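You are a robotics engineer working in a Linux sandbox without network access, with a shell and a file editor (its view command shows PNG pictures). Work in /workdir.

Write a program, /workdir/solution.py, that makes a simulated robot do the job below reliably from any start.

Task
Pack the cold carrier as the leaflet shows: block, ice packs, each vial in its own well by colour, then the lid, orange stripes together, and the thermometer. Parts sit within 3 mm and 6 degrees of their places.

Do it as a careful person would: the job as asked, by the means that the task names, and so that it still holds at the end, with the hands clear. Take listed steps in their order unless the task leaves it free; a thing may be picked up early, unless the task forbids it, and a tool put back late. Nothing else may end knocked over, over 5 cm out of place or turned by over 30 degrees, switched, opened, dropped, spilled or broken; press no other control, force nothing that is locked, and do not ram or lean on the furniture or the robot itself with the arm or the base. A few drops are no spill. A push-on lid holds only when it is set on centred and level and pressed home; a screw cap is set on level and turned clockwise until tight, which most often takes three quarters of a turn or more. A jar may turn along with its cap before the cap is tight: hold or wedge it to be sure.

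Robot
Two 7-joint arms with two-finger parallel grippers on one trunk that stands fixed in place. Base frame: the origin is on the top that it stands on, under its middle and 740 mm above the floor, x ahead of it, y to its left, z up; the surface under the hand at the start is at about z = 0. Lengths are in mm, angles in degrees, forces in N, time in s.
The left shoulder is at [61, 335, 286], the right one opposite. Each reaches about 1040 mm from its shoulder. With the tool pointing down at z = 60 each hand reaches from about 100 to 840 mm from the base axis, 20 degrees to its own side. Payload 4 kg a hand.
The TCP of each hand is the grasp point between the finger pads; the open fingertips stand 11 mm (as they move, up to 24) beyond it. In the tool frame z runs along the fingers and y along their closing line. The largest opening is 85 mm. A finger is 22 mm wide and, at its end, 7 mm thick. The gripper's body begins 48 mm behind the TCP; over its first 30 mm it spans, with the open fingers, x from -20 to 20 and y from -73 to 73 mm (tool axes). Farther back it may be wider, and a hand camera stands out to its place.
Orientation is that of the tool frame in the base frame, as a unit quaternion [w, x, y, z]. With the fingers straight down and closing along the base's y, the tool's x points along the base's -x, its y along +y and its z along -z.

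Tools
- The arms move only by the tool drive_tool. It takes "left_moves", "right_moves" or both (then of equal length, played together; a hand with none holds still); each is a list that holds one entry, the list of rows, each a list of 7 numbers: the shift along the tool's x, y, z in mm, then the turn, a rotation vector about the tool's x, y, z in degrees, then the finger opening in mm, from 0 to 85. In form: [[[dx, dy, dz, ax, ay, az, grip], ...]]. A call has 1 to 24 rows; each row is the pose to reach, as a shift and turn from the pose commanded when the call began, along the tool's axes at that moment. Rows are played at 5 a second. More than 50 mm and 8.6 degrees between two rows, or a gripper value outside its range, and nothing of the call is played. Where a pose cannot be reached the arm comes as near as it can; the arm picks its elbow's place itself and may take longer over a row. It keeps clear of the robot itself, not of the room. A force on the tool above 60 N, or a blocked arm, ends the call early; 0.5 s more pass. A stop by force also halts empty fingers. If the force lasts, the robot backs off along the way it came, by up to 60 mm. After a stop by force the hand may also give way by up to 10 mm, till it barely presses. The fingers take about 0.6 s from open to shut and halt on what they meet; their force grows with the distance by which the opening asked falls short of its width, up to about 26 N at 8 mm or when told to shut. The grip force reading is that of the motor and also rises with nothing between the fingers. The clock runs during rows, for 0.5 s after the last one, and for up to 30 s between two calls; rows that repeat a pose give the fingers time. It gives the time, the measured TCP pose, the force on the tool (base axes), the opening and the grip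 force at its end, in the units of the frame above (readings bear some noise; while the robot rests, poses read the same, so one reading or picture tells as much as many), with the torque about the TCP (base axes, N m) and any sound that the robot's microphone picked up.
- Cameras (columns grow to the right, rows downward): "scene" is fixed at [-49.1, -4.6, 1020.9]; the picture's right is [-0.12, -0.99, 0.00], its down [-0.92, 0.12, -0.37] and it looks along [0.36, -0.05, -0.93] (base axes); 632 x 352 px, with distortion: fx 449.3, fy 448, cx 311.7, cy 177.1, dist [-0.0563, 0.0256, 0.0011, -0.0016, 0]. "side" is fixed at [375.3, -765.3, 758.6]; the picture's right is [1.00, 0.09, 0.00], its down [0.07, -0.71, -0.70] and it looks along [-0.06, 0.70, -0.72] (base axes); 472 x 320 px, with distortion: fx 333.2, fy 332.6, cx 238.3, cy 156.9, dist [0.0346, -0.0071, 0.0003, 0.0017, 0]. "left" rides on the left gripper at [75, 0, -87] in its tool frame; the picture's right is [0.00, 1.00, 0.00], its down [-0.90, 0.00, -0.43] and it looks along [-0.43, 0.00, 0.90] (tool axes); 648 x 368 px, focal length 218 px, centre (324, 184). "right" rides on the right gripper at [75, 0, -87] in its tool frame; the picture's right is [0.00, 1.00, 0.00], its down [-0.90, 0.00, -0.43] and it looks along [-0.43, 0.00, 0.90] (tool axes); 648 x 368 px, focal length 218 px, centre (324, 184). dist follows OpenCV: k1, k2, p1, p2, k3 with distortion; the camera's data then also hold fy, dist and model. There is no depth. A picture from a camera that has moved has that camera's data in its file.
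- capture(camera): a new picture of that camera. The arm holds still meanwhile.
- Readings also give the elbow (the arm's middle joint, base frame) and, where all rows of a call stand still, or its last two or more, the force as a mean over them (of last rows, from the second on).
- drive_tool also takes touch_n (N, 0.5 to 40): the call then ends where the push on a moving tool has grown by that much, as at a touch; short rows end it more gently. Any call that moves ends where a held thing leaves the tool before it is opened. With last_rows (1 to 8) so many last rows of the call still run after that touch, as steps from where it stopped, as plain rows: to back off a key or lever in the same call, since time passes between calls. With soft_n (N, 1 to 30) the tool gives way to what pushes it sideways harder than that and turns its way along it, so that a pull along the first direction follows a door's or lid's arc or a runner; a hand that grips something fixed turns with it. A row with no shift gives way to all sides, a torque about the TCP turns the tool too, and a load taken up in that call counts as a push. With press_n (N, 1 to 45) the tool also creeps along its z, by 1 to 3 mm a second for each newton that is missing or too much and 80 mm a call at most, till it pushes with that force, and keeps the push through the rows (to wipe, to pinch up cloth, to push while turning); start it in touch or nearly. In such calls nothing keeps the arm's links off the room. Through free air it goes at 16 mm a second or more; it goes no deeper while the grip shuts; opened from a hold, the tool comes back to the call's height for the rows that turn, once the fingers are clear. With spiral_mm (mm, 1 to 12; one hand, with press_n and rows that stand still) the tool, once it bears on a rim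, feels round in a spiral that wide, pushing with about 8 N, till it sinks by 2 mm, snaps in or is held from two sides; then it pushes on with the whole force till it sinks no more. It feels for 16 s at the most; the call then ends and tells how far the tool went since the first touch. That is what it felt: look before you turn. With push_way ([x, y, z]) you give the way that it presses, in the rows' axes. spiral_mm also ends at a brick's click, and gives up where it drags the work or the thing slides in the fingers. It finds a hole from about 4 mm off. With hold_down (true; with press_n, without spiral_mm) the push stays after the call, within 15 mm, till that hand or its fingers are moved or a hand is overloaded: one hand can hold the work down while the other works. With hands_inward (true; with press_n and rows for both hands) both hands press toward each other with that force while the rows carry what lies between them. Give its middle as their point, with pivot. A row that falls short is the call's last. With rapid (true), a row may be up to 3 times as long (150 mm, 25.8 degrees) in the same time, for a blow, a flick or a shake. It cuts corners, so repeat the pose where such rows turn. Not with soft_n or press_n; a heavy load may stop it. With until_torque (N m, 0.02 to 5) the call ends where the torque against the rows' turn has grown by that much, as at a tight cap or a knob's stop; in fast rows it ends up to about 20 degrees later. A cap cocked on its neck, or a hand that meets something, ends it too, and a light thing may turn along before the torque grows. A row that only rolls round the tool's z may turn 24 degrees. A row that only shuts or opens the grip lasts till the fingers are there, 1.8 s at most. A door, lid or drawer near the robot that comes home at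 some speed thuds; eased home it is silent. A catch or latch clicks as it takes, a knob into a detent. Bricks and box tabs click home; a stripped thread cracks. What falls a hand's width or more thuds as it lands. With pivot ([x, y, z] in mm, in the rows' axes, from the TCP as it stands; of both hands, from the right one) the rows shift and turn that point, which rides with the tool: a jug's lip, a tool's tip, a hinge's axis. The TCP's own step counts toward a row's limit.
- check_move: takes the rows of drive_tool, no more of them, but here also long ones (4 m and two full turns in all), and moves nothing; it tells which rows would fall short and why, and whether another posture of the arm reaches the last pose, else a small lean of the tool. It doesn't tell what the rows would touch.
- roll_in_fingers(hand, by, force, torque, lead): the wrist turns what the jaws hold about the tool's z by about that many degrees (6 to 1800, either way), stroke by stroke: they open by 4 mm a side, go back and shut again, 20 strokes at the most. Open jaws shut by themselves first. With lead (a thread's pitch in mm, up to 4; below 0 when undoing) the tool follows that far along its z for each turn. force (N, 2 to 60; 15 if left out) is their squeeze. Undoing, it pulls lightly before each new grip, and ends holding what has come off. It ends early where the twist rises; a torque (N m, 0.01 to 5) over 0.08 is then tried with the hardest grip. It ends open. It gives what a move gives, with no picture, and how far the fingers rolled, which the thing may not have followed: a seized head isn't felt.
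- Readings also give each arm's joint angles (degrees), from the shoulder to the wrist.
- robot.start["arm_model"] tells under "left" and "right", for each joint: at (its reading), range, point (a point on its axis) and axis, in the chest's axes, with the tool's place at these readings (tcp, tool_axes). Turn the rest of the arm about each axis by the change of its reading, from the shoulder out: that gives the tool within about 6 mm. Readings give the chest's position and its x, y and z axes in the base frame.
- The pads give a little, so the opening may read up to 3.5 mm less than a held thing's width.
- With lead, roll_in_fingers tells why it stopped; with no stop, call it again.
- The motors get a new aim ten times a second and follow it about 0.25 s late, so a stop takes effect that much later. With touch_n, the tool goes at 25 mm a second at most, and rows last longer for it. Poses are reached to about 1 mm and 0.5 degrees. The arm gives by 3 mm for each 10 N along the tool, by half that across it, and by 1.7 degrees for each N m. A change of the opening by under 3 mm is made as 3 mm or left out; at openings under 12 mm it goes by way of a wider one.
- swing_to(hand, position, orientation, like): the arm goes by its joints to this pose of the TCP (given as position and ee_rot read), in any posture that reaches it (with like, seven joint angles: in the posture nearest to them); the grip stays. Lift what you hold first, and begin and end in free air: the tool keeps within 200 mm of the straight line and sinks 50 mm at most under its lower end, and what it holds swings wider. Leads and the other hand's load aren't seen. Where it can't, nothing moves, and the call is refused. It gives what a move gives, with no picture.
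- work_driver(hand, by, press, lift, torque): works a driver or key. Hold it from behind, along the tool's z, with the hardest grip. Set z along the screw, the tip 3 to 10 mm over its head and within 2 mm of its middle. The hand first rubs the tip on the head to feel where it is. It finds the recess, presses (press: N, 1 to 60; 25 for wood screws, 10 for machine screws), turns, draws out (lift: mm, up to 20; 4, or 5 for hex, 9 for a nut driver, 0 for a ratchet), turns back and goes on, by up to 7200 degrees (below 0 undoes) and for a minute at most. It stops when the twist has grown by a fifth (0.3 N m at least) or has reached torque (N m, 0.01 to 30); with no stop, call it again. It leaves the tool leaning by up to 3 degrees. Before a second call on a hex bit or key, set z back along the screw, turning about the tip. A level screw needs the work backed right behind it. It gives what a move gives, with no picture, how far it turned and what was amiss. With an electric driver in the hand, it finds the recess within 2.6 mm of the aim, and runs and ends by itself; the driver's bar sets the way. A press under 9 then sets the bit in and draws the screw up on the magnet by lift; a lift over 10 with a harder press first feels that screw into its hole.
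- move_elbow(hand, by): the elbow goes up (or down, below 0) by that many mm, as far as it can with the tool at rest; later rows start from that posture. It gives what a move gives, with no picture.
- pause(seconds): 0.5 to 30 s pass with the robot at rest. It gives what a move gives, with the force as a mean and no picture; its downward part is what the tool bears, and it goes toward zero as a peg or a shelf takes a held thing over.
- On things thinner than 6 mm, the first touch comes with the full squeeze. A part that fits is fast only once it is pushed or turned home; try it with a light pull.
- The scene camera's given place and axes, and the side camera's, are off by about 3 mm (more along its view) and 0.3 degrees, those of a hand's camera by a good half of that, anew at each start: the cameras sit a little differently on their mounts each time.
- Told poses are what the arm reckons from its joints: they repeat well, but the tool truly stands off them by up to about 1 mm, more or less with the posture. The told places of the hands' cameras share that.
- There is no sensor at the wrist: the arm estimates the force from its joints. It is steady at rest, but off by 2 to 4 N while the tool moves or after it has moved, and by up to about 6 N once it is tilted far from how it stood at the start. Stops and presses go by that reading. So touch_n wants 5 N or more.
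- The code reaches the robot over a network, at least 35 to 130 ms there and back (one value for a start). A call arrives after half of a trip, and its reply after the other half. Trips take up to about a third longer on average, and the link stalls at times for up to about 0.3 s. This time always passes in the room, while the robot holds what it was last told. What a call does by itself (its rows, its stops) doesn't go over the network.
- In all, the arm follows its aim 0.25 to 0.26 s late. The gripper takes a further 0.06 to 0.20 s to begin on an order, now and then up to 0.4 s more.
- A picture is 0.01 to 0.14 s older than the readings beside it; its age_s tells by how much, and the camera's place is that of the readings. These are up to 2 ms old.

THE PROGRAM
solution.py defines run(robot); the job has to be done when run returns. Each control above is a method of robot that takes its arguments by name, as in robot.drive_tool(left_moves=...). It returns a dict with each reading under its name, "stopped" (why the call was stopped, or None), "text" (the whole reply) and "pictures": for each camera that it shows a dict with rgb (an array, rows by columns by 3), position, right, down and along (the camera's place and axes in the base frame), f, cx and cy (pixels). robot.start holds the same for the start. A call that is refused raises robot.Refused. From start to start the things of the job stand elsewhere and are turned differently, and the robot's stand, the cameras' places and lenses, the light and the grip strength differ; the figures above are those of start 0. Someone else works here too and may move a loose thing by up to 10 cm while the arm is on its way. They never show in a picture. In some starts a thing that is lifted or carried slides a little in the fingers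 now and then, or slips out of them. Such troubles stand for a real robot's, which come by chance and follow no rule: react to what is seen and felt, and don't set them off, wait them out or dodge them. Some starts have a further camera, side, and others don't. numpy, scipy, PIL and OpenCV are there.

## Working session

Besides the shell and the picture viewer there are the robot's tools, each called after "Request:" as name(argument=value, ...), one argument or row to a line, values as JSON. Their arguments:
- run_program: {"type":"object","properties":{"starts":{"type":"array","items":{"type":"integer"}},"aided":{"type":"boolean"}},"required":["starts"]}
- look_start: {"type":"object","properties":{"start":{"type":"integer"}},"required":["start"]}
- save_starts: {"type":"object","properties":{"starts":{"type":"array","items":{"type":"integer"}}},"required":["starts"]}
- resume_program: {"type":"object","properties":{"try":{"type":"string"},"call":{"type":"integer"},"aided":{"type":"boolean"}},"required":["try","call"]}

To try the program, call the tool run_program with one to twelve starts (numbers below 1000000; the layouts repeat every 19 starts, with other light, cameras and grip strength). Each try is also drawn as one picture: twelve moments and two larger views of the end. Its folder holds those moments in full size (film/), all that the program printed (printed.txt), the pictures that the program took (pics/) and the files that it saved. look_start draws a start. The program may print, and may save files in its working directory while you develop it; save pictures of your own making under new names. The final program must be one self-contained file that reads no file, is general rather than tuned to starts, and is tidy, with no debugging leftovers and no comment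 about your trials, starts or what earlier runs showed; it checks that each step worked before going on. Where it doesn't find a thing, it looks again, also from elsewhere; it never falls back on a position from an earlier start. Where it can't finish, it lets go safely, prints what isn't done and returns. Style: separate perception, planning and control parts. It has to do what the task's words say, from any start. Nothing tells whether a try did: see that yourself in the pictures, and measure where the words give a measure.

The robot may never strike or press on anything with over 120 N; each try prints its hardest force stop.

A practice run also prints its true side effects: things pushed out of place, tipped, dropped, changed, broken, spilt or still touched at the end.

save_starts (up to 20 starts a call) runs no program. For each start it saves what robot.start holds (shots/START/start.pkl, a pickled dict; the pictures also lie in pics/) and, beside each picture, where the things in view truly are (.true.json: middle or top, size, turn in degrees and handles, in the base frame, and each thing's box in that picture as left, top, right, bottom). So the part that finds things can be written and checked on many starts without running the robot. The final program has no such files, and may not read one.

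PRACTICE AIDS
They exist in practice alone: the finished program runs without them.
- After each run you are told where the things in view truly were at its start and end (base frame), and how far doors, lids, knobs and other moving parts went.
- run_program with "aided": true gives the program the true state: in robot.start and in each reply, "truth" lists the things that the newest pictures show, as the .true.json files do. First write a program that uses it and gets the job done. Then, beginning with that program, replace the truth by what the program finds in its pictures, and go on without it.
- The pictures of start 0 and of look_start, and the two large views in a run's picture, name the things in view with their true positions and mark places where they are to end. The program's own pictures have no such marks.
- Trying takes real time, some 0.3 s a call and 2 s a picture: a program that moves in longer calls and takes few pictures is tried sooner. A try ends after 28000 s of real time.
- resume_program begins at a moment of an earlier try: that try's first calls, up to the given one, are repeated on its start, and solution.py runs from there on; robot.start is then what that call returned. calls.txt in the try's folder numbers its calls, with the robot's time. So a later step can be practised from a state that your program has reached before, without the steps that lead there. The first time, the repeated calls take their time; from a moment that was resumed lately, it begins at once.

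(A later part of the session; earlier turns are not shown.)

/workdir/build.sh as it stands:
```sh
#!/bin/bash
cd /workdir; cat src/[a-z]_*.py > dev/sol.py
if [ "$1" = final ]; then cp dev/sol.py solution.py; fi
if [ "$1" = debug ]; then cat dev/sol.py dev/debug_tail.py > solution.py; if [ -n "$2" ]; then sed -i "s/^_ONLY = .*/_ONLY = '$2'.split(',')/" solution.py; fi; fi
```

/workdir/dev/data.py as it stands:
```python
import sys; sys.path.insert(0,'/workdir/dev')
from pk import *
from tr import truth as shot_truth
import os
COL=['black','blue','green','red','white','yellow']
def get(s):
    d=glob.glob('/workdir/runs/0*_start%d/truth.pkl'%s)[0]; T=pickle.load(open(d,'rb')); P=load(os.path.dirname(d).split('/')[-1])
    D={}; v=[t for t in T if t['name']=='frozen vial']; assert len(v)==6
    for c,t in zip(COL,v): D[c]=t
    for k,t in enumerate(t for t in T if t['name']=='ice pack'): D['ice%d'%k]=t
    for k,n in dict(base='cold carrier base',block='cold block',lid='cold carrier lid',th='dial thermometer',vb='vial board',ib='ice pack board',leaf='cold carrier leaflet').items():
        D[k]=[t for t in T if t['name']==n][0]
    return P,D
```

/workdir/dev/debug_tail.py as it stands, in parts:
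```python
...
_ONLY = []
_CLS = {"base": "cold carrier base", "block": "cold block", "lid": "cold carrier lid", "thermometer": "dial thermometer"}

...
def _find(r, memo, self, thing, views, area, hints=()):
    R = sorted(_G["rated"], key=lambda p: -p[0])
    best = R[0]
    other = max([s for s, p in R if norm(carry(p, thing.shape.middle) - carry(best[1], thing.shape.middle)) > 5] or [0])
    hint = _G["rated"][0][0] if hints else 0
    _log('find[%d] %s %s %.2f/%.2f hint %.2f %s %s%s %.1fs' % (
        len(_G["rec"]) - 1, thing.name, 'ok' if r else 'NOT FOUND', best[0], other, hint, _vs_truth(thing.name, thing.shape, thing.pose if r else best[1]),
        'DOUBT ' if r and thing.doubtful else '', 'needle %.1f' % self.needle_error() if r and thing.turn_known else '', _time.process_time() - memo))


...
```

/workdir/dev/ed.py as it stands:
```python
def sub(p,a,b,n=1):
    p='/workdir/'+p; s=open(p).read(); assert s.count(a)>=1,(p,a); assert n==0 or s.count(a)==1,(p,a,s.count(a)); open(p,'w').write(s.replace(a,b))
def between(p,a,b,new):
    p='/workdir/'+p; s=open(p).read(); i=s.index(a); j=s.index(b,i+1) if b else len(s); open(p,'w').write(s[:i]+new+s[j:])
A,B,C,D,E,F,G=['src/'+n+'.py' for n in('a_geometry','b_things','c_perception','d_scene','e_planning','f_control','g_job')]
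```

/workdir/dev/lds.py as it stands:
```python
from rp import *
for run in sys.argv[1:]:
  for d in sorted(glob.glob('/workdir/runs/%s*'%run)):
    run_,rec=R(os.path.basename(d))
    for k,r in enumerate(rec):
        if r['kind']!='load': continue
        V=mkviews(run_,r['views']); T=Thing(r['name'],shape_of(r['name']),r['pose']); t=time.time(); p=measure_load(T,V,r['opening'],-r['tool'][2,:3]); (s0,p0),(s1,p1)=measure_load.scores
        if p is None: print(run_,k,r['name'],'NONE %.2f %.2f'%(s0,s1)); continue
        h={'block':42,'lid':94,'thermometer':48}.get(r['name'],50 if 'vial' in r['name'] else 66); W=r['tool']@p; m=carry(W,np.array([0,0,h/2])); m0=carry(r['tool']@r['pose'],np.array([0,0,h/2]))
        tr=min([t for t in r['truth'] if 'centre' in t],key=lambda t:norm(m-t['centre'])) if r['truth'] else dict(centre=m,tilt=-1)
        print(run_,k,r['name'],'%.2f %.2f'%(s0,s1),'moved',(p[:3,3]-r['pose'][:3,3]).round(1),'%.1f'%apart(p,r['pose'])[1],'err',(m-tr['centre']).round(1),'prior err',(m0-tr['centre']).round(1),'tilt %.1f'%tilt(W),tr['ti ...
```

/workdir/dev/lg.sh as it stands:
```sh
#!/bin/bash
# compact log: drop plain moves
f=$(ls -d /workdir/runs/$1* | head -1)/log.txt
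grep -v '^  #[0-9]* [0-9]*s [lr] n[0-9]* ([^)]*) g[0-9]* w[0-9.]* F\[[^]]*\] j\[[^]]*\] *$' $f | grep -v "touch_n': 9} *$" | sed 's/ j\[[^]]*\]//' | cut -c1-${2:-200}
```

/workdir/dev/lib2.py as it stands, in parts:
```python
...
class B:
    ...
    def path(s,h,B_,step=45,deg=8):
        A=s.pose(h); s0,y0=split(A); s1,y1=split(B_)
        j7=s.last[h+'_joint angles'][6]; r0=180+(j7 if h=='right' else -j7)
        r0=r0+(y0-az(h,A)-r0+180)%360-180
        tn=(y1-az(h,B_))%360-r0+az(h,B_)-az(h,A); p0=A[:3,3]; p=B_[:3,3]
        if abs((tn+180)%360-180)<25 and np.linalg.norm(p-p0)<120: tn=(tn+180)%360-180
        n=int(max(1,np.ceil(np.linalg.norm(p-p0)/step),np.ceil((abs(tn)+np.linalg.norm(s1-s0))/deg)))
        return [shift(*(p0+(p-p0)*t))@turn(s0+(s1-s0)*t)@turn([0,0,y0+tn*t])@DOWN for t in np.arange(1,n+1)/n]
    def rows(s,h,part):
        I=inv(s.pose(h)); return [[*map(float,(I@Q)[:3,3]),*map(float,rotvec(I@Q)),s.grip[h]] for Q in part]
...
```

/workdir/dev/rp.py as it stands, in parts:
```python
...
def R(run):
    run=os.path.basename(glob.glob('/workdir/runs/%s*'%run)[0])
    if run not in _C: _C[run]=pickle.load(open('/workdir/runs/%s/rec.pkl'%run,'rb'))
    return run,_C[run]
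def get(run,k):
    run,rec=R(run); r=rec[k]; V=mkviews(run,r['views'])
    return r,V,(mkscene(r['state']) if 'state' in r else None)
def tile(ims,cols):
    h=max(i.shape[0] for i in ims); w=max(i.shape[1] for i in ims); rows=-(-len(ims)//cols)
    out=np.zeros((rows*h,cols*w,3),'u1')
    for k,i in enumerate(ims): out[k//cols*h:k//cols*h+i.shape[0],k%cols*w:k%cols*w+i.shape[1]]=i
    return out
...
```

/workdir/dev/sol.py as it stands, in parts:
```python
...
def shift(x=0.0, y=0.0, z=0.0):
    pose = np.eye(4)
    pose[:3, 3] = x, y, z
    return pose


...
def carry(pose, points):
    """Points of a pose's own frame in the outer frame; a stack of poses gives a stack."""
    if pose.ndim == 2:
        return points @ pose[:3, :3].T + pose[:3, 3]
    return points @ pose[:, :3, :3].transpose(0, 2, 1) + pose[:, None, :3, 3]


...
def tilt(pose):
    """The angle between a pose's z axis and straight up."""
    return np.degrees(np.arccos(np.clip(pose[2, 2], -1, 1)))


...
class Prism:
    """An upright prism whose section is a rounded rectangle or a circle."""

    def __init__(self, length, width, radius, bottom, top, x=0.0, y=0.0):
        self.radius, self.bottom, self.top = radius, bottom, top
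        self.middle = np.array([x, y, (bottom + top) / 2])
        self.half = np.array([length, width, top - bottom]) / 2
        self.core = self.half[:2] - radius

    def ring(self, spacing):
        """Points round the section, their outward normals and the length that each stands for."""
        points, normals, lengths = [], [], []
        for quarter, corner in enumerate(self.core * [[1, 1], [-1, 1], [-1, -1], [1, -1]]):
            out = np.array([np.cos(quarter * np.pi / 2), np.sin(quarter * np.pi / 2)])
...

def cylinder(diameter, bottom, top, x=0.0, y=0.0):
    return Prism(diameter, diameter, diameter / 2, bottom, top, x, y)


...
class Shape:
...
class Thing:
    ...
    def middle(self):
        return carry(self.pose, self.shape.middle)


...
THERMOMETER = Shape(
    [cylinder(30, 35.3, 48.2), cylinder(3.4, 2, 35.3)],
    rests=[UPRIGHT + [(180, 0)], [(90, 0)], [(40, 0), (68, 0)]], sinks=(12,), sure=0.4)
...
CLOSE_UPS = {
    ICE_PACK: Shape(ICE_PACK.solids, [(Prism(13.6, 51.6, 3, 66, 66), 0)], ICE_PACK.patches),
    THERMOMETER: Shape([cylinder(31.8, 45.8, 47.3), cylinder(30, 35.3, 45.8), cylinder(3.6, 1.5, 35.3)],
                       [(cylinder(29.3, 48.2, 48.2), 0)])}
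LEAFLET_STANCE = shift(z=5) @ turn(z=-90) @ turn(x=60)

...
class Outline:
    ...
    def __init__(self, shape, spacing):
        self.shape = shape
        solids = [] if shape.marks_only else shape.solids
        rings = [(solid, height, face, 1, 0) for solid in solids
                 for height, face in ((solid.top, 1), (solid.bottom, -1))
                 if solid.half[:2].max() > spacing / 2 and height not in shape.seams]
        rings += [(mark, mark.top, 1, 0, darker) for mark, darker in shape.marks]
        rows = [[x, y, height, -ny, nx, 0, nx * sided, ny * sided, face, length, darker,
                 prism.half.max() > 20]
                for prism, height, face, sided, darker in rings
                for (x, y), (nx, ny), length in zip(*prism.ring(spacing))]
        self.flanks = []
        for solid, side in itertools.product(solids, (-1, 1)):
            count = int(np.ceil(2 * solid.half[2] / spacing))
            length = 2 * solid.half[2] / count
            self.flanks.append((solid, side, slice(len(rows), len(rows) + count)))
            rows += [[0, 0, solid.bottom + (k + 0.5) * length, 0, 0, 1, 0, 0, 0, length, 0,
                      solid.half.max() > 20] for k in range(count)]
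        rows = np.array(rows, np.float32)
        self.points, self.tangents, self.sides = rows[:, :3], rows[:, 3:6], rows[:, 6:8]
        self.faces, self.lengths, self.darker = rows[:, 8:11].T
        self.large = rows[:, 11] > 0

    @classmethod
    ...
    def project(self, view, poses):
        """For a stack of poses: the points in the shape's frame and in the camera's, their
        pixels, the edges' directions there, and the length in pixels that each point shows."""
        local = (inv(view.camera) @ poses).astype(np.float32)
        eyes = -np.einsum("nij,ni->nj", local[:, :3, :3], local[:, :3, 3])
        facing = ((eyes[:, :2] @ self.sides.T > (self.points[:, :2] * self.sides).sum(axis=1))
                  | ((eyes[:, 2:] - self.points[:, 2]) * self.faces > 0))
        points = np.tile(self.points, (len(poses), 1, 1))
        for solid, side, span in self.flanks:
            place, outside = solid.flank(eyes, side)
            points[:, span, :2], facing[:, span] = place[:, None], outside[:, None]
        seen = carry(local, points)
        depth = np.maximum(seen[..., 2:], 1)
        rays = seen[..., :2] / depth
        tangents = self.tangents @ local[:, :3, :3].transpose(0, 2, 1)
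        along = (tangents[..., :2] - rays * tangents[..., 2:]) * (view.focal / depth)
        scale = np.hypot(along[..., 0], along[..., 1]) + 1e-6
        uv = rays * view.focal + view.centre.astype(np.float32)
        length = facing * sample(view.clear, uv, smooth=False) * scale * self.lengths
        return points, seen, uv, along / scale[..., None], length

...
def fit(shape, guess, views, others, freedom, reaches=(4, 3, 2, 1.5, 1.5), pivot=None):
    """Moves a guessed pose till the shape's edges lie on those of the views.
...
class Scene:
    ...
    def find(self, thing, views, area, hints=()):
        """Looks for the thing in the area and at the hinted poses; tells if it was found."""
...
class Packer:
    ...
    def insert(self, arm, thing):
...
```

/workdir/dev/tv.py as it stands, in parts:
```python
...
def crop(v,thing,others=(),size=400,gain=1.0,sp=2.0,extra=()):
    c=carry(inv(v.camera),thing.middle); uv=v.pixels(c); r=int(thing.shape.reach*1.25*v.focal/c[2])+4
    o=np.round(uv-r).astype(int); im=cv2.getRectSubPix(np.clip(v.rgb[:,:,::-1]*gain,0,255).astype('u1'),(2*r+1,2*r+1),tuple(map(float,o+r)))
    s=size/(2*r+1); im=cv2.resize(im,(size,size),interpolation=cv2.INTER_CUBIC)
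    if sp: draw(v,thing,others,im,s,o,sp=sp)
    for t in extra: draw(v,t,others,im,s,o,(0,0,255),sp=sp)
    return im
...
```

View /workdir/view/rp.png

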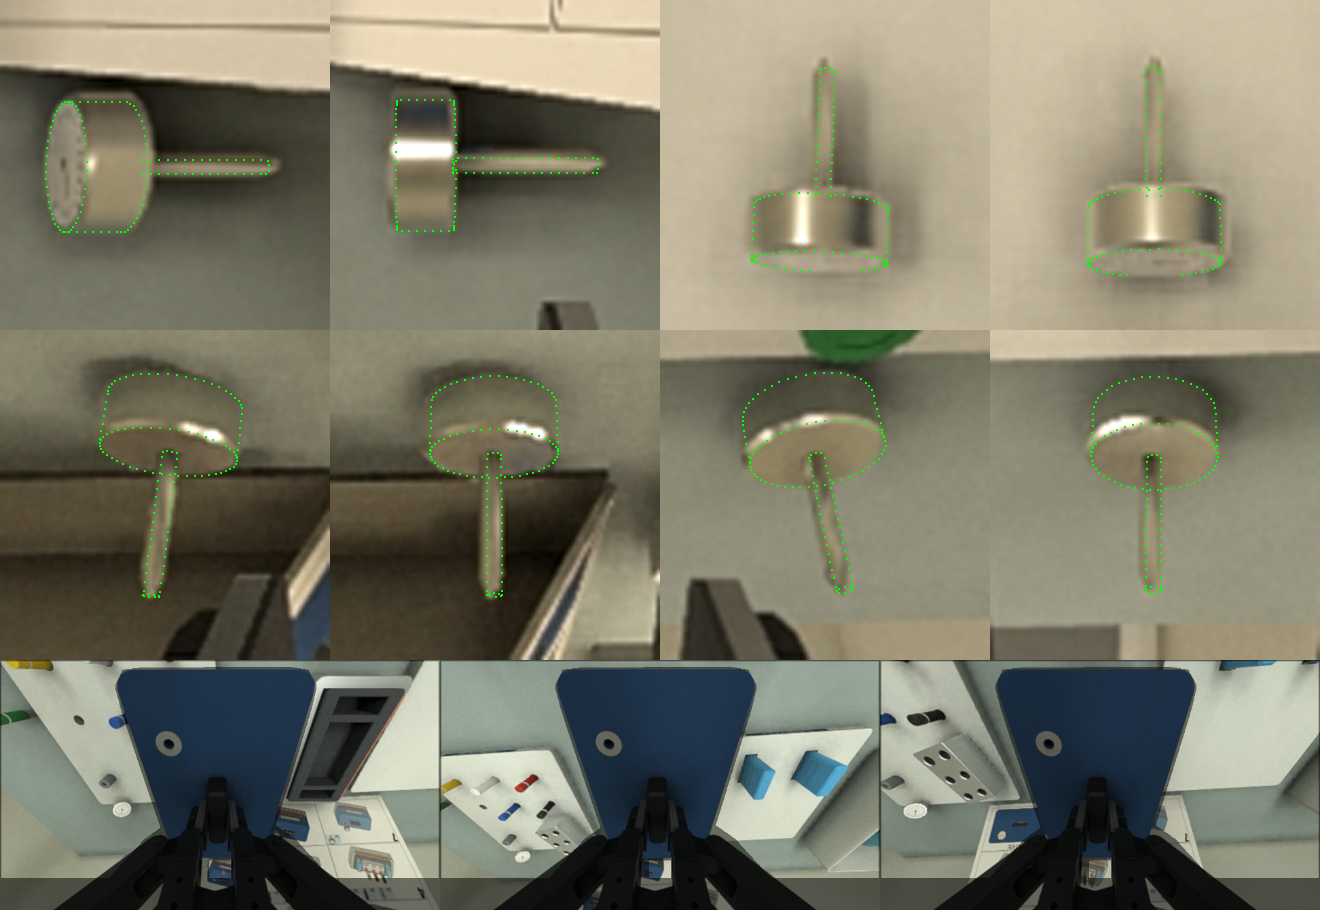

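```bash
cd /workdir; for r in 014_start0 015_start2 015_start3 015_start9 015_start10 015_start11; do echo $r; dev/lg.sh $r 150| awk '/== insert left lid/{f=1} /== let_go/{if(f)exit} f' | egrep "load|find|place|STOP|press_n': 12"; grep "lid ok" runs/$r/log.txt | sed -n 3p| cut -c1-150; done
```

```text
014_start0
load[16] kept 0.64 slid 0.64 foot moved [-0.2 -0.1  0.1] turn [ 0.  -0.1  0. ] [407.0,-62.0,123.4 t0.2 y0.7] err(-1.0,0.0,-0.6) true t0 y1.0 0.1s
find[17] base ok 0.67/0.30 hint 0.67 [407.1,-62.8,25.7 t0.1 y0.7] err(-0.9,0.2,-0.3) true t0 y1.0  0.5s
   place (407.2,-62.9,138.8 l0 y-179)
  #64 94s l n9 (408.7,-63.2,140.1 l0 y-179) g0 w16.0 F[0, -1, 1] {'touch_n': 7} STOP row 7 (left hand): touch
find[18] lid ok 0.77/0.00 hint 0.77 [407.5,-63.5,88.3 t0.1 y0.6] err(-1.5,-0.5,-0.7) true t0 y1.0  0.1s
015_start2
load[16] kept 0.69 slid 0.69 foot moved [-0.2 -0.  -0.2] turn [-0.  -0.1  0. ] [421.4,194.0,124.2 t0.2 y-1.4] err(-0.6,-1.0,-0.8) true t0 y-1.0 0.1s
find[17] base ok 0.66/0.26 hint 0.66 [421.0,192.6,24.9 t0.1 y-1.5] err(-1.0,-0.4,-1.1) true t0 y-2.0  0.5s
   place (420.6,192.8,137.8 l0 y178)
  #64 97s l n10 (421.1,193.5,139.2 l0 y178) g0 w16.0 F[-1, -2, 2] {'touch_n': 7} STOP row 7 (left hand): touch
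find[18] lid ok 0.72/0.00 hint 0.72 [421.0,192.9,88.1 t0.1 y-1.8] err(0.0,-1.1,-0.9) true t0 y-2.0  0.1s
015_start3
load[16] kept 0.66 slid 0.66 foot moved [ 0.   0.  -0.2] turn [ 0.  -0.1  0.1] [323.3,-65.1,123.8 t0.2 y6.9] err(0.3,-1.1,-0.2) true t0 y7.0 0.1s
find[17] base ok 0.68/0.30 hint 0.68 [324.4,-65.5,25.1 t0.0 y6.6] err(0.4,-0.5,-0.9) true t0 y7.0  0.5s
   place (324.1,-65.5,137.8 l0 y-173)
  #64 94s l n9 (324.8,-64.9,139.2 l0 y-173) g0 w16.0 F[-1, 0, 0] {'touch_n': 7} STOP row 7 (left hand): touch
find[18] lid ok 0.77/0.00 hint 0.77 [324.1,-65.8,88.1 t0.0 y6.4] err(0.1,-0.8,-0.9) true t0 y6.0  0.1s
015_start9
load[16] kept 0.66 slid 0.66 foot moved [ 0.1 -0.1 -0.2] turn [ 0.  -0.1  0.1] [188.4,-47.5,122.5 t0.3 y45.1] err(-0.6,-0.5,-0.5) true t0 y45.0 0.1s
find[17] base ok 0.69/0.21 hint 0.69 [187.9,-47.7,25.7 t0.3 y45.2] err(-1.1,0.3,-0.3) true t0 y46.0  0.5s
   place (188.0,-48.3,138.5 l0 y-135)
  #69 93s l n9 (188.3,-48.7,139.3 l0 y-135) g0 w16.0 F[0, -1, 2] {'touch_n': 7} STOP row 7 (left hand): touch
find[18] lid ok 0.76/0.00 hint 0.76 [188.1,-48.1,87.8 t0.0 y45.2] err(-0.9,-0.1,-1.2) true t0 y45.0  0.1s
015_start10
load[16] kept 0.71 slid 0.71 foot moved [ 0.2  0.2 -0.2] turn [-0.   0.1  0. ] [373.0,194.5,122.8 t0.4 y-7.0] err(0.0,-0.5,-0.2) true t1 y-7.0 0.1s
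find[17] base ok 0.46/0.32 hint 0.46 [372.2,191.3,26.2 t0.0 y-7.0] err(-0.8,-1.7,0.2) true t0 y-7.0  0.4s
   place (369.4,191.5,141.9 l10 y-7)
  #64 93s l n9 (369.7,190.2,152.4 l10 y-7) g0 w15.9 F[0, -1, 0] {'touch_n': 7} STOP row 4 (left hand): touch
  #65 95s l n6 (370.3,189.6,149.4 l10 y-7) g0 w15.9 F[0, -1, 1] {'press_n': 12}
  #66 112s l n6 (368.1,195.6,143.1 l10 y-5) g0 w15.9 F[-3, -9, 8] {'press_n': 12, 'spiral_mm': 4} {'the left tool went since the first touch': [-2.3, 
find[18] lid ok 0.74/0.00 hint 0.74 [370.1,192.4,88.5 t0.1 y-5.8] err(0.1,-0.6,-0.5) true t0 y-6.0  0.1s
015_start11
load[16] kept 0.65 slid 0.65 foot moved [ 0.1 -0.1  0.2] turn [ 0.  -0.1  0. ] [372.6,-59.2,122.0 t0.3 y-157.6] err(0.6,-0.2,-1.0) true t0 y-157.0 0.1
find[17] base ok 0.54/0.16 hint 0.54 [374.0,-59.5,25.6 t0.1 y-157.7] err(1.0,0.5,-0.4) true t0 y-158.0  0.6s
   place (373.8,-59.7,138.5 l0 y22)
  #64 92s l n10 (373.4,-60.6,139.6 l0 y22) g0 w16.1 F[-1, 0, 2] {'touch_n': 7} STOP row 8 (left hand): touch
find[18] lid ok 0.70/0.00 hint 0.70 [374.2,-59.9,88.3 t0.1 y-157.8] err(0.2,0.1,-0.7) true t0 y-158.0  0.1s
```

```bash
cd /workdir/dev; export OMP_NUM_THREADS=1 OPENBLAS_NUM_THREADS=1; cat > th1.py <<'E'
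"""Replays all thermometer finds/loads of the runs given."""
from rp import *
for pat in sys.argv[1:]:
  for d in sorted(glob.glob('/workdir/runs/%s*'%pat)):
    if not os.path.exists(d+'/rec.pkl'): continue
    run,rec=R(os.path.basename(d)); n=0
    for k,r in enumerate(rec):
        if r['name']!='thermometer' or r['kind']!='find': continue
        n+=1
        if n>5: break
        r,V,S=get(run,k); th=S.things['thermometer']
        tr=[t for t in r['truth'] if t['name']=='dial thermometer']
        if not tr: continue
        ok=S.find(th,V,r['area'],r['hints']); sc,p=max(S.rated,key=lambda q:q[0]); m=carry(p,THERMOMETER.middle)
        other=max([s for s,q in S.rated if norm(carry(q,THERMOMETER.middle)-m)>5] or [0])
        print(run,k,len(V),'%.2f/%.2f'%(sc,other),'err',(carry(p,np.array([0,0,24.]))-tr[0]['centre']).round(1),'tilt %.0f'%tilt(p),tr[0]['tilt'])
E
python3 th1.py 012 014 015 > /tmp/old.txt; python3 - <<'E'
from ed import *
sub(A,'''    """An upright prism whose section is a rounded rectangle or a circle."""

    def __init__(self, length, width, radius, bottom, top, x=0.0, y=0.0):
        self.radius, self.bottom, self.top = radius, bottom, top
''','''    """An upright prism whose section is a rounded rectangle or a circle. Its upper and lower
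    edges are rounded off by the bevel."""

    def __init__(self, length, width, radius, bottom, top, x=0.0, y=0.0, bevel=0.0):
        self.radius, self.bottom, self.top, self.bevel = radius, bottom, top, bevel
''')
sub(A,'''def cylinder(diameter, bottom, top, x=0.0, y=0.0):
    return Prism(diameter, diameter, diameter / 2, bottom, top, x, y)''','''def cylinder(diameter, bottom, top, x=0.0, y=0.0, bevel=0.0):
    return Prism(diameter, diameter, diameter / 2, bottom, top, x, y, bevel)''')
sub(C,'''                 prism.half.max() > 20]
''','''                 prism.bevel, prism.half.max() > 20]
''')
sub(C,'''            count = int(np.ceil(2 * solid.half[2] / spacing))
            length = 2 * solid.half[2] / count
            self.flanks.append((solid, side, slice(len(rows), len(rows) + count)))
            rows += [[0, 0, solid.bottom + (k + 0.5) * length, 0, 0, 1, 0, 0, 0, length, 0,
                      solid.half.max() > 20] for k in range(count)]
''','''            count = int(np.ceil(2 * solid.half[2] / spacing))
            length = 2 * (solid.half[2] - solid.bevel) / count
            self.flanks.append((solid, side, slice(len(rows), len(rows) + count)))
            rows += [[0, 0, solid.bottom + solid.bevel + (k + 0.5) * length, 0, 0, 1, 0, 0, 0,
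                      length, 0, 0, solid.half.max() > 20] for k in range(count)]
''')
sub(C,'''        self.faces, self.lengths, self.darker = rows[:, 8:11].T
        self.large = rows[:, 11] > 0
''','''        self.faces, self.lengths, self.darker, self.bevels = rows[:, 8:12].T
        self.large = rows[:, 12] > 0
''')
sub(C,'''        facing = ((eyes[:, :2] @ self.sides.T > (self.points[:, :2] * self.sides).sum(axis=1))
                  | ((eyes[:, 2:] - self.points[:, 2]) * self.faces > 0))
        points = np.tile(self.points, (len(poses), 1, 1))
''','''        beside = eyes[:, :2] @ self.sides.T - (self.points[:, :2] * self.sides).sum(axis=1)
        over = (eyes[:, 2:] - self.points[:, 2]) * self.faces
        facing = (beside > 0) | (over > 0)
        points = np.tile(self.points, (len(poses), 1, 1))
        if self.bevels.any():
            slant = np.arctan2(np.abs(over) * (beside * over < 0), np.abs(beside))
            points[..., :2] += (self.bevels * (np.sin(slant) - 1))[..., None] * self.sides
            points[..., 2] += self.bevels * (np.cos(slant) - 1) * self.faces
''')
sub(B,"[cylinder(30, 35.3, 48.2), cylinder(3.4, 2, 35.3)],","[cylinder(32, 34, 48, bevel=1.5), cylinder(4, 0.5, 36, bevel=2)],")
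between(B,"    THERMOMETER: Shape([cylinder(31.8","LEAFLET_STANCE","""    THERMOMETER: Shape(THERMOMETER.solids, [(cylinder(2.6, 48.5, 48.5), 1)])}
""")
E
cd ..; ./build.sh; cd dev; python3 th1.py 012 014 015 > /tmp/new.txt; paste <(cut -c1-70 /tmp/old.txt) <(cut -d' ' -f4- /tmp/new.txt)
```

```text
012_start0 13 12 0.59/0.05 err [0.4 0.1 1. ] tilt 0 0	0.61/0.00 err [-0.2 -0.2  0.9] tilt 0 0
012_start0 64 2 0.72/0.40 err [-1.3 -0.2 -1.7] tilt 0 0	0.71/0.50 err [-1.4 -0.7 -2.7] tilt 0 0
014_start0 13 12 0.60/0.00 err [-0.   0.7 -0.2] tilt 0 0	0.63/0.04 err [-0.2 -0.1  0.6] tilt 0 0
014_start0 19 2 0.73/0.46 err [-1.2 -0.2 -1.4] tilt 0 0	0.74/0.37 err [-0.9 -0.4 -1.7] tilt 0 0
014_start0 23 2 0.60/0.00 err [-0.5  2.   1.8] tilt 0 0	0.56/0.00 err [ 0.9  0.5 -0.2] tilt 0 0
014_start0 24 2 0.58/0.44 err [0.1 0.2 0.3] tilt 0 0	0.60/0.40 err [-0.5  0.2 -1.1] tilt 0 0
014_start0 26 2 0.67/0.00 err [-2.3 -1.5  0.4] tilt 8 0	0.61/0.00 err [-1.1 -0.8 -1.3] tilt 0 0
014_start10 13 12 0.49/0.24 err [1.1 0.6 0.9] tilt 90 90	0.47/0.25 err [0.6 0.9 1. ] tilt 90 90
015_start10 13 12 0.46/0.26 err [1.1 0.7 0.6] tilt 90 90	0.45/0.22 err [ 0.6  1.6 -0.2] tilt 90 90
015_start10 19 2 0.51/0.22 err [ 2.3  0.  -3.6] tilt 90 90	0.60/0.18 err [ 1.1  0.9 -1. ] tilt 90 90
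015_start10 20 2 0.40/0.29 err [ 0.2  1.6 -3.7] tilt 90 90	0.49/0.24 err [-0.3  1.2 -2.2] tilt 90 90
015_start11 13 12 0.55/0.36 err [0.1 0.7 1.6] tilt 90 90	0.57/0.39 err [0.5 0.3 1.7] tilt 90 90
015_start11 19 2 0.55/0.23 err [-0.4  1.   0.9] tilt 90 90	0.53/0.26 err [-0.3  0.5 -0.9] tilt 90 90
015_start12 13 12 0.37/0.28 err [ 0.   0.2 -0.6] tilt 40 41	0.37/0.27 err [ 0.3 -0.3  1.1] tilt 43 41
015_start2 13 12 0.53/0.27 err [-0.   0.5  0.6] tilt 180 180	0.54/0.25 err [-0.4  0.7  0. ] tilt 180 180
015_start2 19 2 0.49/0.37 err [-0.1  1.6  2.1] tilt 180 180	0.51/0.36 err [-0.4 -0.5 -0.2] tilt 180 180
015_start3 13 12 0.54/0.25 err [ 0.6 -0.8 -1. ] tilt 180 180	0.53/0.29 err [ 0.   0.1 -2.6] tilt 180 180
015_start3 19 2 0.48/0.26 err [-1.8 -0.3  0.2] tilt 180 180	0.46/0.25 err [-1.4 -0.   0. ] tilt 180 180
015_start9 13 12 0.45/0.26 err [ 1.2 -0.2  2.3] tilt 180 180	0.47/0.24 err [ 0.7  0.8 -0.2] tilt 180 180
015_start9 19 2 0.26/0.24 err [-0.1 -1.7  2.4] tilt 180 180	0.26/0.26 err [-100.5  -77.4    3.5] tilt 90 180
015_start9 20 4 0.63/0.27 err [0.4 0.1 1.8] tilt 180 180	0.57/0.23 err [ 0.3  0.1 -2.1] tilt 180 180
015_start9 21 2 0.28/0.23 err [-98.3 -83.    6.1] tilt 90 180	0.29/0.27 err [-0.1 -0.7  0.1] tilt 180 180
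015_start9 22 2 0.50/0.34 err [-0.5 -1.6  1.8] tilt 180 180	0.43/0.29 err [ 0.1 -1.   0.3] tilt 180 180
```

```bash
cd /workdir/dev; export OMP_NUM_THREADS=1 OPENBLAS_NUM_THREADS=1; cat > /tmp/t.py <<'E'
import sys; sys.path.insert(0,'/workdir/dev')
from rp import *
sh=CLOSE_UPS[THERMOMETER]
ims=[]
r,V,S=get('014_start0',20)
q=r['pose'].copy(); q[:3,3]=(1,-.1,58.4)
ims.append(crop(V[-1],Thing('a',sh,q),[],440,gain=1.3,sp=1.5))
ims.append(crop(V[-1],Thing('a',sh,q),[],440,gain=1.3,sp=0))
r,V,S=get('014_start0',19)
q=fit(sh,shift(461.5,-383.2,4),V,[],(5,5,.01,.01,.01,.01)); print(q[:3,3])
for v in V: ims.append(crop(v,Thing('a',sh,q),[],440,gain=1.0,sp=2))
r,V,S=get('015_start11',19)
th=S.things['thermometer']; S.find(th,V,None,r['hints'])
ims.append(crop(V[-1],Thing('a',sh,th.pose),[],440,gain=1.2,sp=2))
ims.append(crop(V[-1],Thing('a',sh,th.pose),[],440,gain=1.2,sp=0))
cv2.imwrite('/workdir/view/rp.png',tile(ims,3))
E
python3 /tmp/t.py; grep -n "def crop" -A16 tv.py
```

```text
[ 461.69470087 -382.95961106    3.99992406]
32:def crop(v,thing,others=(),size=400,gain=1.0,sp=2.0,extra=()):
33-    c=carry(inv(v.camera),thing.middle); uv=v.pixels(c); r=int(thing.shape.reach*1.25*v.focal/c[2])+4
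34-    o=np.round(uv-r).astype(int); im=cv2.getRectSubPix(np.clip(v.rgb[:,:,::-1]*gain,0,255).astype('u1'),(2*r+1,2*r+1),tuple(map(float,o+r)))
35-    s=size/(2*r+1); im=cv2.resize(im,(size,size),interpolation=cv2.INTER_CUBIC)
36-    if sp: draw(v,thing,others,im,s,o,sp=sp)
37-    for t in extra: draw(v,t,others,im,s,o,(0,0,255),sp=sp)
38-    return im
39-LEVEL=(20,20,.3,.1,.1,20); FREE=(20,20,20,20,20,20)
```

View /workdir/view/rp.png

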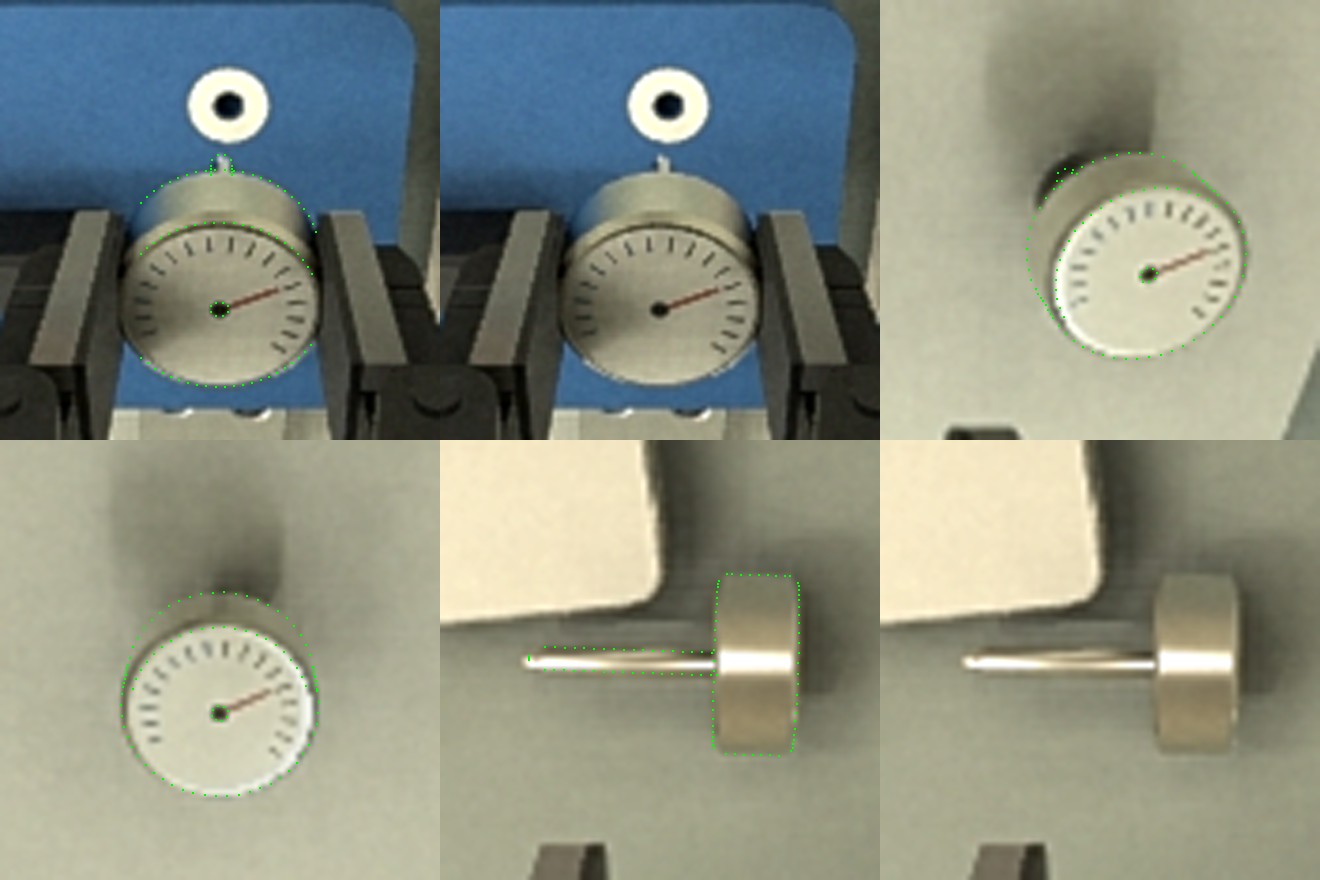

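```bash
cd /workdir/dev; export OMP_NUM_THREADS=1 OPENBLAS_NUM_THREADS=1; python3 - <<'E'
from ed import *
sub(B,"[cylinder(32, 34, 48, bevel=1.5), cylinder(4, 0.5, 36, bevel=2)],\n","[cylinder(32, 34, 48, bevel=1.5), cylinder(4, 0.5, 36, bevel=2)],\n    [(cylinder(28.8, 48, 48), -1)],\n")
sub(B,"[(cylinder(2.6, 48.5, 48.5), 1)]","THERMOMETER.marks + [(cylinder(2.6, 48.5, 48.5), 1)]")
E
cd ..; ./build.sh; cd dev; python3 th1.py 012 014 015 > /tmp/new.txt; paste <(cut -c1-70 /tmp/old.txt) <(cut -d' ' -f4- /tmp/new.txt) | head -14; python3 lds.py 012 014_start0 | grep therm
```

```text
012_start0 13 12 0.59/0.05 err [0.4 0.1 1. ] tilt 0 0	0.67/0.25 err [-0.2 -0.1  0.8] tilt 0 0
012_start0 64 2 0.72/0.40 err [-1.3 -0.2 -1.7] tilt 0 0	0.75/0.50 err [-0.4  0.4  0.7] tilt 0 0
014_start0 13 12 0.60/0.00 err [-0.   0.7 -0.2] tilt 0 0	0.69/-0.00 err [-0.2 -0.   0.7] tilt 0 0
014_start0 19 2 0.73/0.46 err [-1.2 -0.2 -1.4] tilt 0 0	0.79/0.34 err [-0.2  0.3  0.7] tilt 0 0
014_start0 23 2 0.60/0.00 err [-0.5  2.   1.8] tilt 0 0	0.65/0.00 err [ 0.1 -0.2  0.6] tilt 0 0
014_start0 24 2 0.58/0.44 err [0.1 0.2 0.3] tilt 0 0	0.51/0.42 err [0.3 0.7 0.9] tilt 0 0
014_start0 26 2 0.67/0.00 err [-2.3 -1.5  0.4] tilt 8 0	0.52/0.00 err [-0.6 -0.7  0.2] tilt 0 0
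014_start10 13 12 0.49/0.24 err [1.1 0.6 0.9] tilt 90 90	0.26/0.25 err [   5.6 -487.8   -3.8] tilt 78 90
015_start10 13 12 0.46/0.26 err [1.1 0.7 0.6] tilt 90 90	0.25/0.22 err [-46.9 700.6   6.1] tilt 90 90
015_start10 19 2 0.51/0.22 err [ 2.3  0.  -3.6] tilt 90 90	0.61/0.18 err [ 1.1  0.9 -1. ] tilt 90 90
015_start10 20 2 0.40/0.29 err [ 0.2  1.6 -3.7] tilt 90 90	0.49/0.24 err [-0.6  1.  -1.1] tilt 90 90
015_start11 13 12 0.55/0.36 err [0.1 0.7 1.6] tilt 90 90	0.57/0.39 err [0.4 0.3 1.7] tilt 90 90
015_start11 19 2 0.55/0.23 err [-0.4  1.   0.9] tilt 90 90	0.52/0.23 err [-0.2  0.4 -1. ] tilt 90 90
015_start12 13 12 0.37/0.28 err [ 0.   0.2 -0.6] tilt 40 41	0.40/0.37 err [0.2 0.1 0.7] tilt 42 41
012_start0 65 thermometer 0.30 0.42 moved [-5.8  0.1 -0.6] 7.4 err [ 0.6 -1.8 -2. ] prior err [ 0.5  0.6 -3.4] tilt 6.9 5 0.1s
014_start0 20 thermometer 0.57 0.57 moved [ 0.8 -0.  -1.2] 1.1 err [-0.4 -1.2 -1. ] prior err [-0.4 -1.5 -2.2] tilt 1.1 0 0.2s
```

```bash
cd /workdir/dev; export OMP_NUM_THREADS=1 OPENBLAS_NUM_THREADS=1; cat > /tmp/t.py <<'E'
import sys; sys.path.insert(0,'/workdir/dev')
from rp import *
import sol
for run in ('014_start10','015_start10','015_start11','015_start12'):
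    r,V,S=get(run,13); th=S.things['thermometer']; c=[t for t in r['truth'] if t['name']=='dial thermometer'][0]['centre']
    ob=sol.best_apart
    def spy(poses,scores,count,spacing,shape):
        P,s=ob(poses,scores,count,spacing,shape)
        d=norm(carry(P,shape.middle[None])[:,0]-c,axis=1); d0=norm(carry(poses,shape.middle[None])[:,0]-c,axis=1)
        near=np.flatnonzero(d<8)
        print('  n',len(poses),'beam',count,'top %.2f last %.2f'%(s[0],s[-1]),'true best %.2f'%(scores[d0<8].max() if (d0<8).any() else -1),'ranks',near[:4])
        return P,s
    sol.best_apart=spy
    print(run); S.find(th,V,r['area'],r['hints']); sol.best_apart=ob
E
python3 /tmp/t.py
```

```text
014_start10
  n 13696 beam 60 top 0.20 last 0.09 true best -0.04 ranks []
  n 60 beam 33 top 0.17 last 0.11 true best -1.00 ranks []
  n 33 beam 18 top 0.18 last 0.13 true best -1.00 ranks []
  n 18 beam 10 top 0.19 last 0.14 true best -1.00 ranks []
  n 10 beam 5 top 0.19 last 0.16 true best -1.00 ranks []
  n 164352 beam 60 top 0.29 last 0.17 true best 0.27 ranks [ 3 49]
  n 60 beam 33 top 0.28 last 0.20 true best 0.25 ranks [9]
  n 33 beam 18 top 0.34 last 0.25 true best 0.29 ranks [5]
  n 18 beam 10 top 0.36 last 0.29 true best 0.32 ranks [5]
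  n 10 beam 5 top 0.37 last 0.33 true best 0.32 ranks []
  n 328704 beam 60 top 0.25 last 0.17 true best 0.13 ranks []
  n 60 beam 33 top 0.35 last 0.18 true best -1.00 ranks []
  n 33 beam 18 top 0.38 last 0.20 true best -1.00 ranks []
  n 18 beam 10 top 0.43 last 0.25 true best -1.00 ranks []
  n 10 beam 5 top 0.43 last 0.29 true best -1.00 ranks []
015_start10
  n 13508 beam 60 top 0.19 last 0.09 true best -0.03 ranks []
  n 60 beam 33 top 0.17 last 0.11 true best -1.00 ranks []
  n 33 beam 18 top 0.18 last 0.14 true best -1.00 ranks []
  n 18 beam 10 top 0.19 last 0.15 true best -1.00 ranks []
  n 10 beam 5 top 0.19 last 0.17 true best -1.00 ranks []
  n 162096 beam 60 top 0.28 last 0.17 true best 0.28 ranks [ 0 27]
  n 60 beam 33 top 0.34 last 0.19 true best 0.30 ranks [1]
  n 33 beam 18 top 0.35 last 0.27 true best 0.30 ranks [4]
  n 18 beam 10 top 0.38 last 0.29 true best 0.30 ranks [8]
  n 10 beam 5 top 0.38 last 0.33 true best 0.31 ranks []
  n 324192 beam 60 top 0.24 last 0.16 true best 0.11 ranks []
  n 60 beam 33 top 0.32 last 0.17 true best -1.00 ranks []
  n 33 beam 18 top 0.32 last 0.21 true best -1.00 ranks []
  n 18 beam 10 top 0.36 last 0.30 true best -1.00 ranks []
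  n 10 beam 5 top 0.36 last 0.34 true best -1.00 ranks []
015_start11
  n 16906 beam 60 top 0.18 last 0.11 true best -0.06 ranks []
  n 60 beam 33 top 0.16 last 0.11 true best -1.00 ranks []
  n 33 beam 18 top 0.17 last 0.13 true best -1.00 ranks []
  n 18 beam 10 top 0.19 last 0.15 true best -1.00 ranks []
  n 10 beam 5 top 0.20 last 0.16 true best -1.00 ranks []
  n 202872 beam 60 top 0.43 last 0.17 true best 0.43 ranks [0 6]
  n 60 beam 33 top 0.40 last 0.18 true best 0.40 ranks [0]
  n 33 beam 18 top 0.41 last 0.25 true best 0.41 ranks [0]
  n 18 beam 10 top 0.45 last 0.29 true best 0.45 ranks [0]
  n 10 beam 5 top 0.46 last 0.34 true best 0.46 ranks [0]
015_start12
  n 13340 beam 60 top 0.20 last 0.09 true best 0.05 ranks []
  n 60 beam 33 top 0.18 last 0.11 true best -1.00 ranks []
  n 33 beam 18 top 0.19 last 0.13 true best -1.00 ranks []
  n 18 beam 10 top 0.20 last 0.15 true best -1.00 ranks []
  n 10 beam 5 top 0.20 last 0.16 true best -1.00 ranks []
  n 160080 beam 60 top 0.30 last 0.17 true best 0.11 ranks []
  n 60 beam 33 top 0.30 last 0.21 true best -1.00 ranks []
  n 33 beam 18 top 0.34 last 0.25 true best -1.00 ranks []
  n 18 beam 10 top 0.37 last 0.28 true best -1.00 ranks []
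  n 10 beam 5 top 0.38 last 0.32 true best -1.00 ranks []
  n 320160 beam 60 top 0.31 last 0.17 true best 0.31 ranks [0 1]
  n 60 beam 33 top 0.34 last 0.18 true best 0.28 ranks [ 1 11]
  n 33 beam 18 top 0.35 last 0.22 true best 0.35 ranks [0 6]
  n 18 beam 10 top 0.40 last 0.26 true best 0.37 ranks [1 7]
  n 10 beam 5 top 0.40 last 0.29 true best 0.39 ranks [1 3]
```

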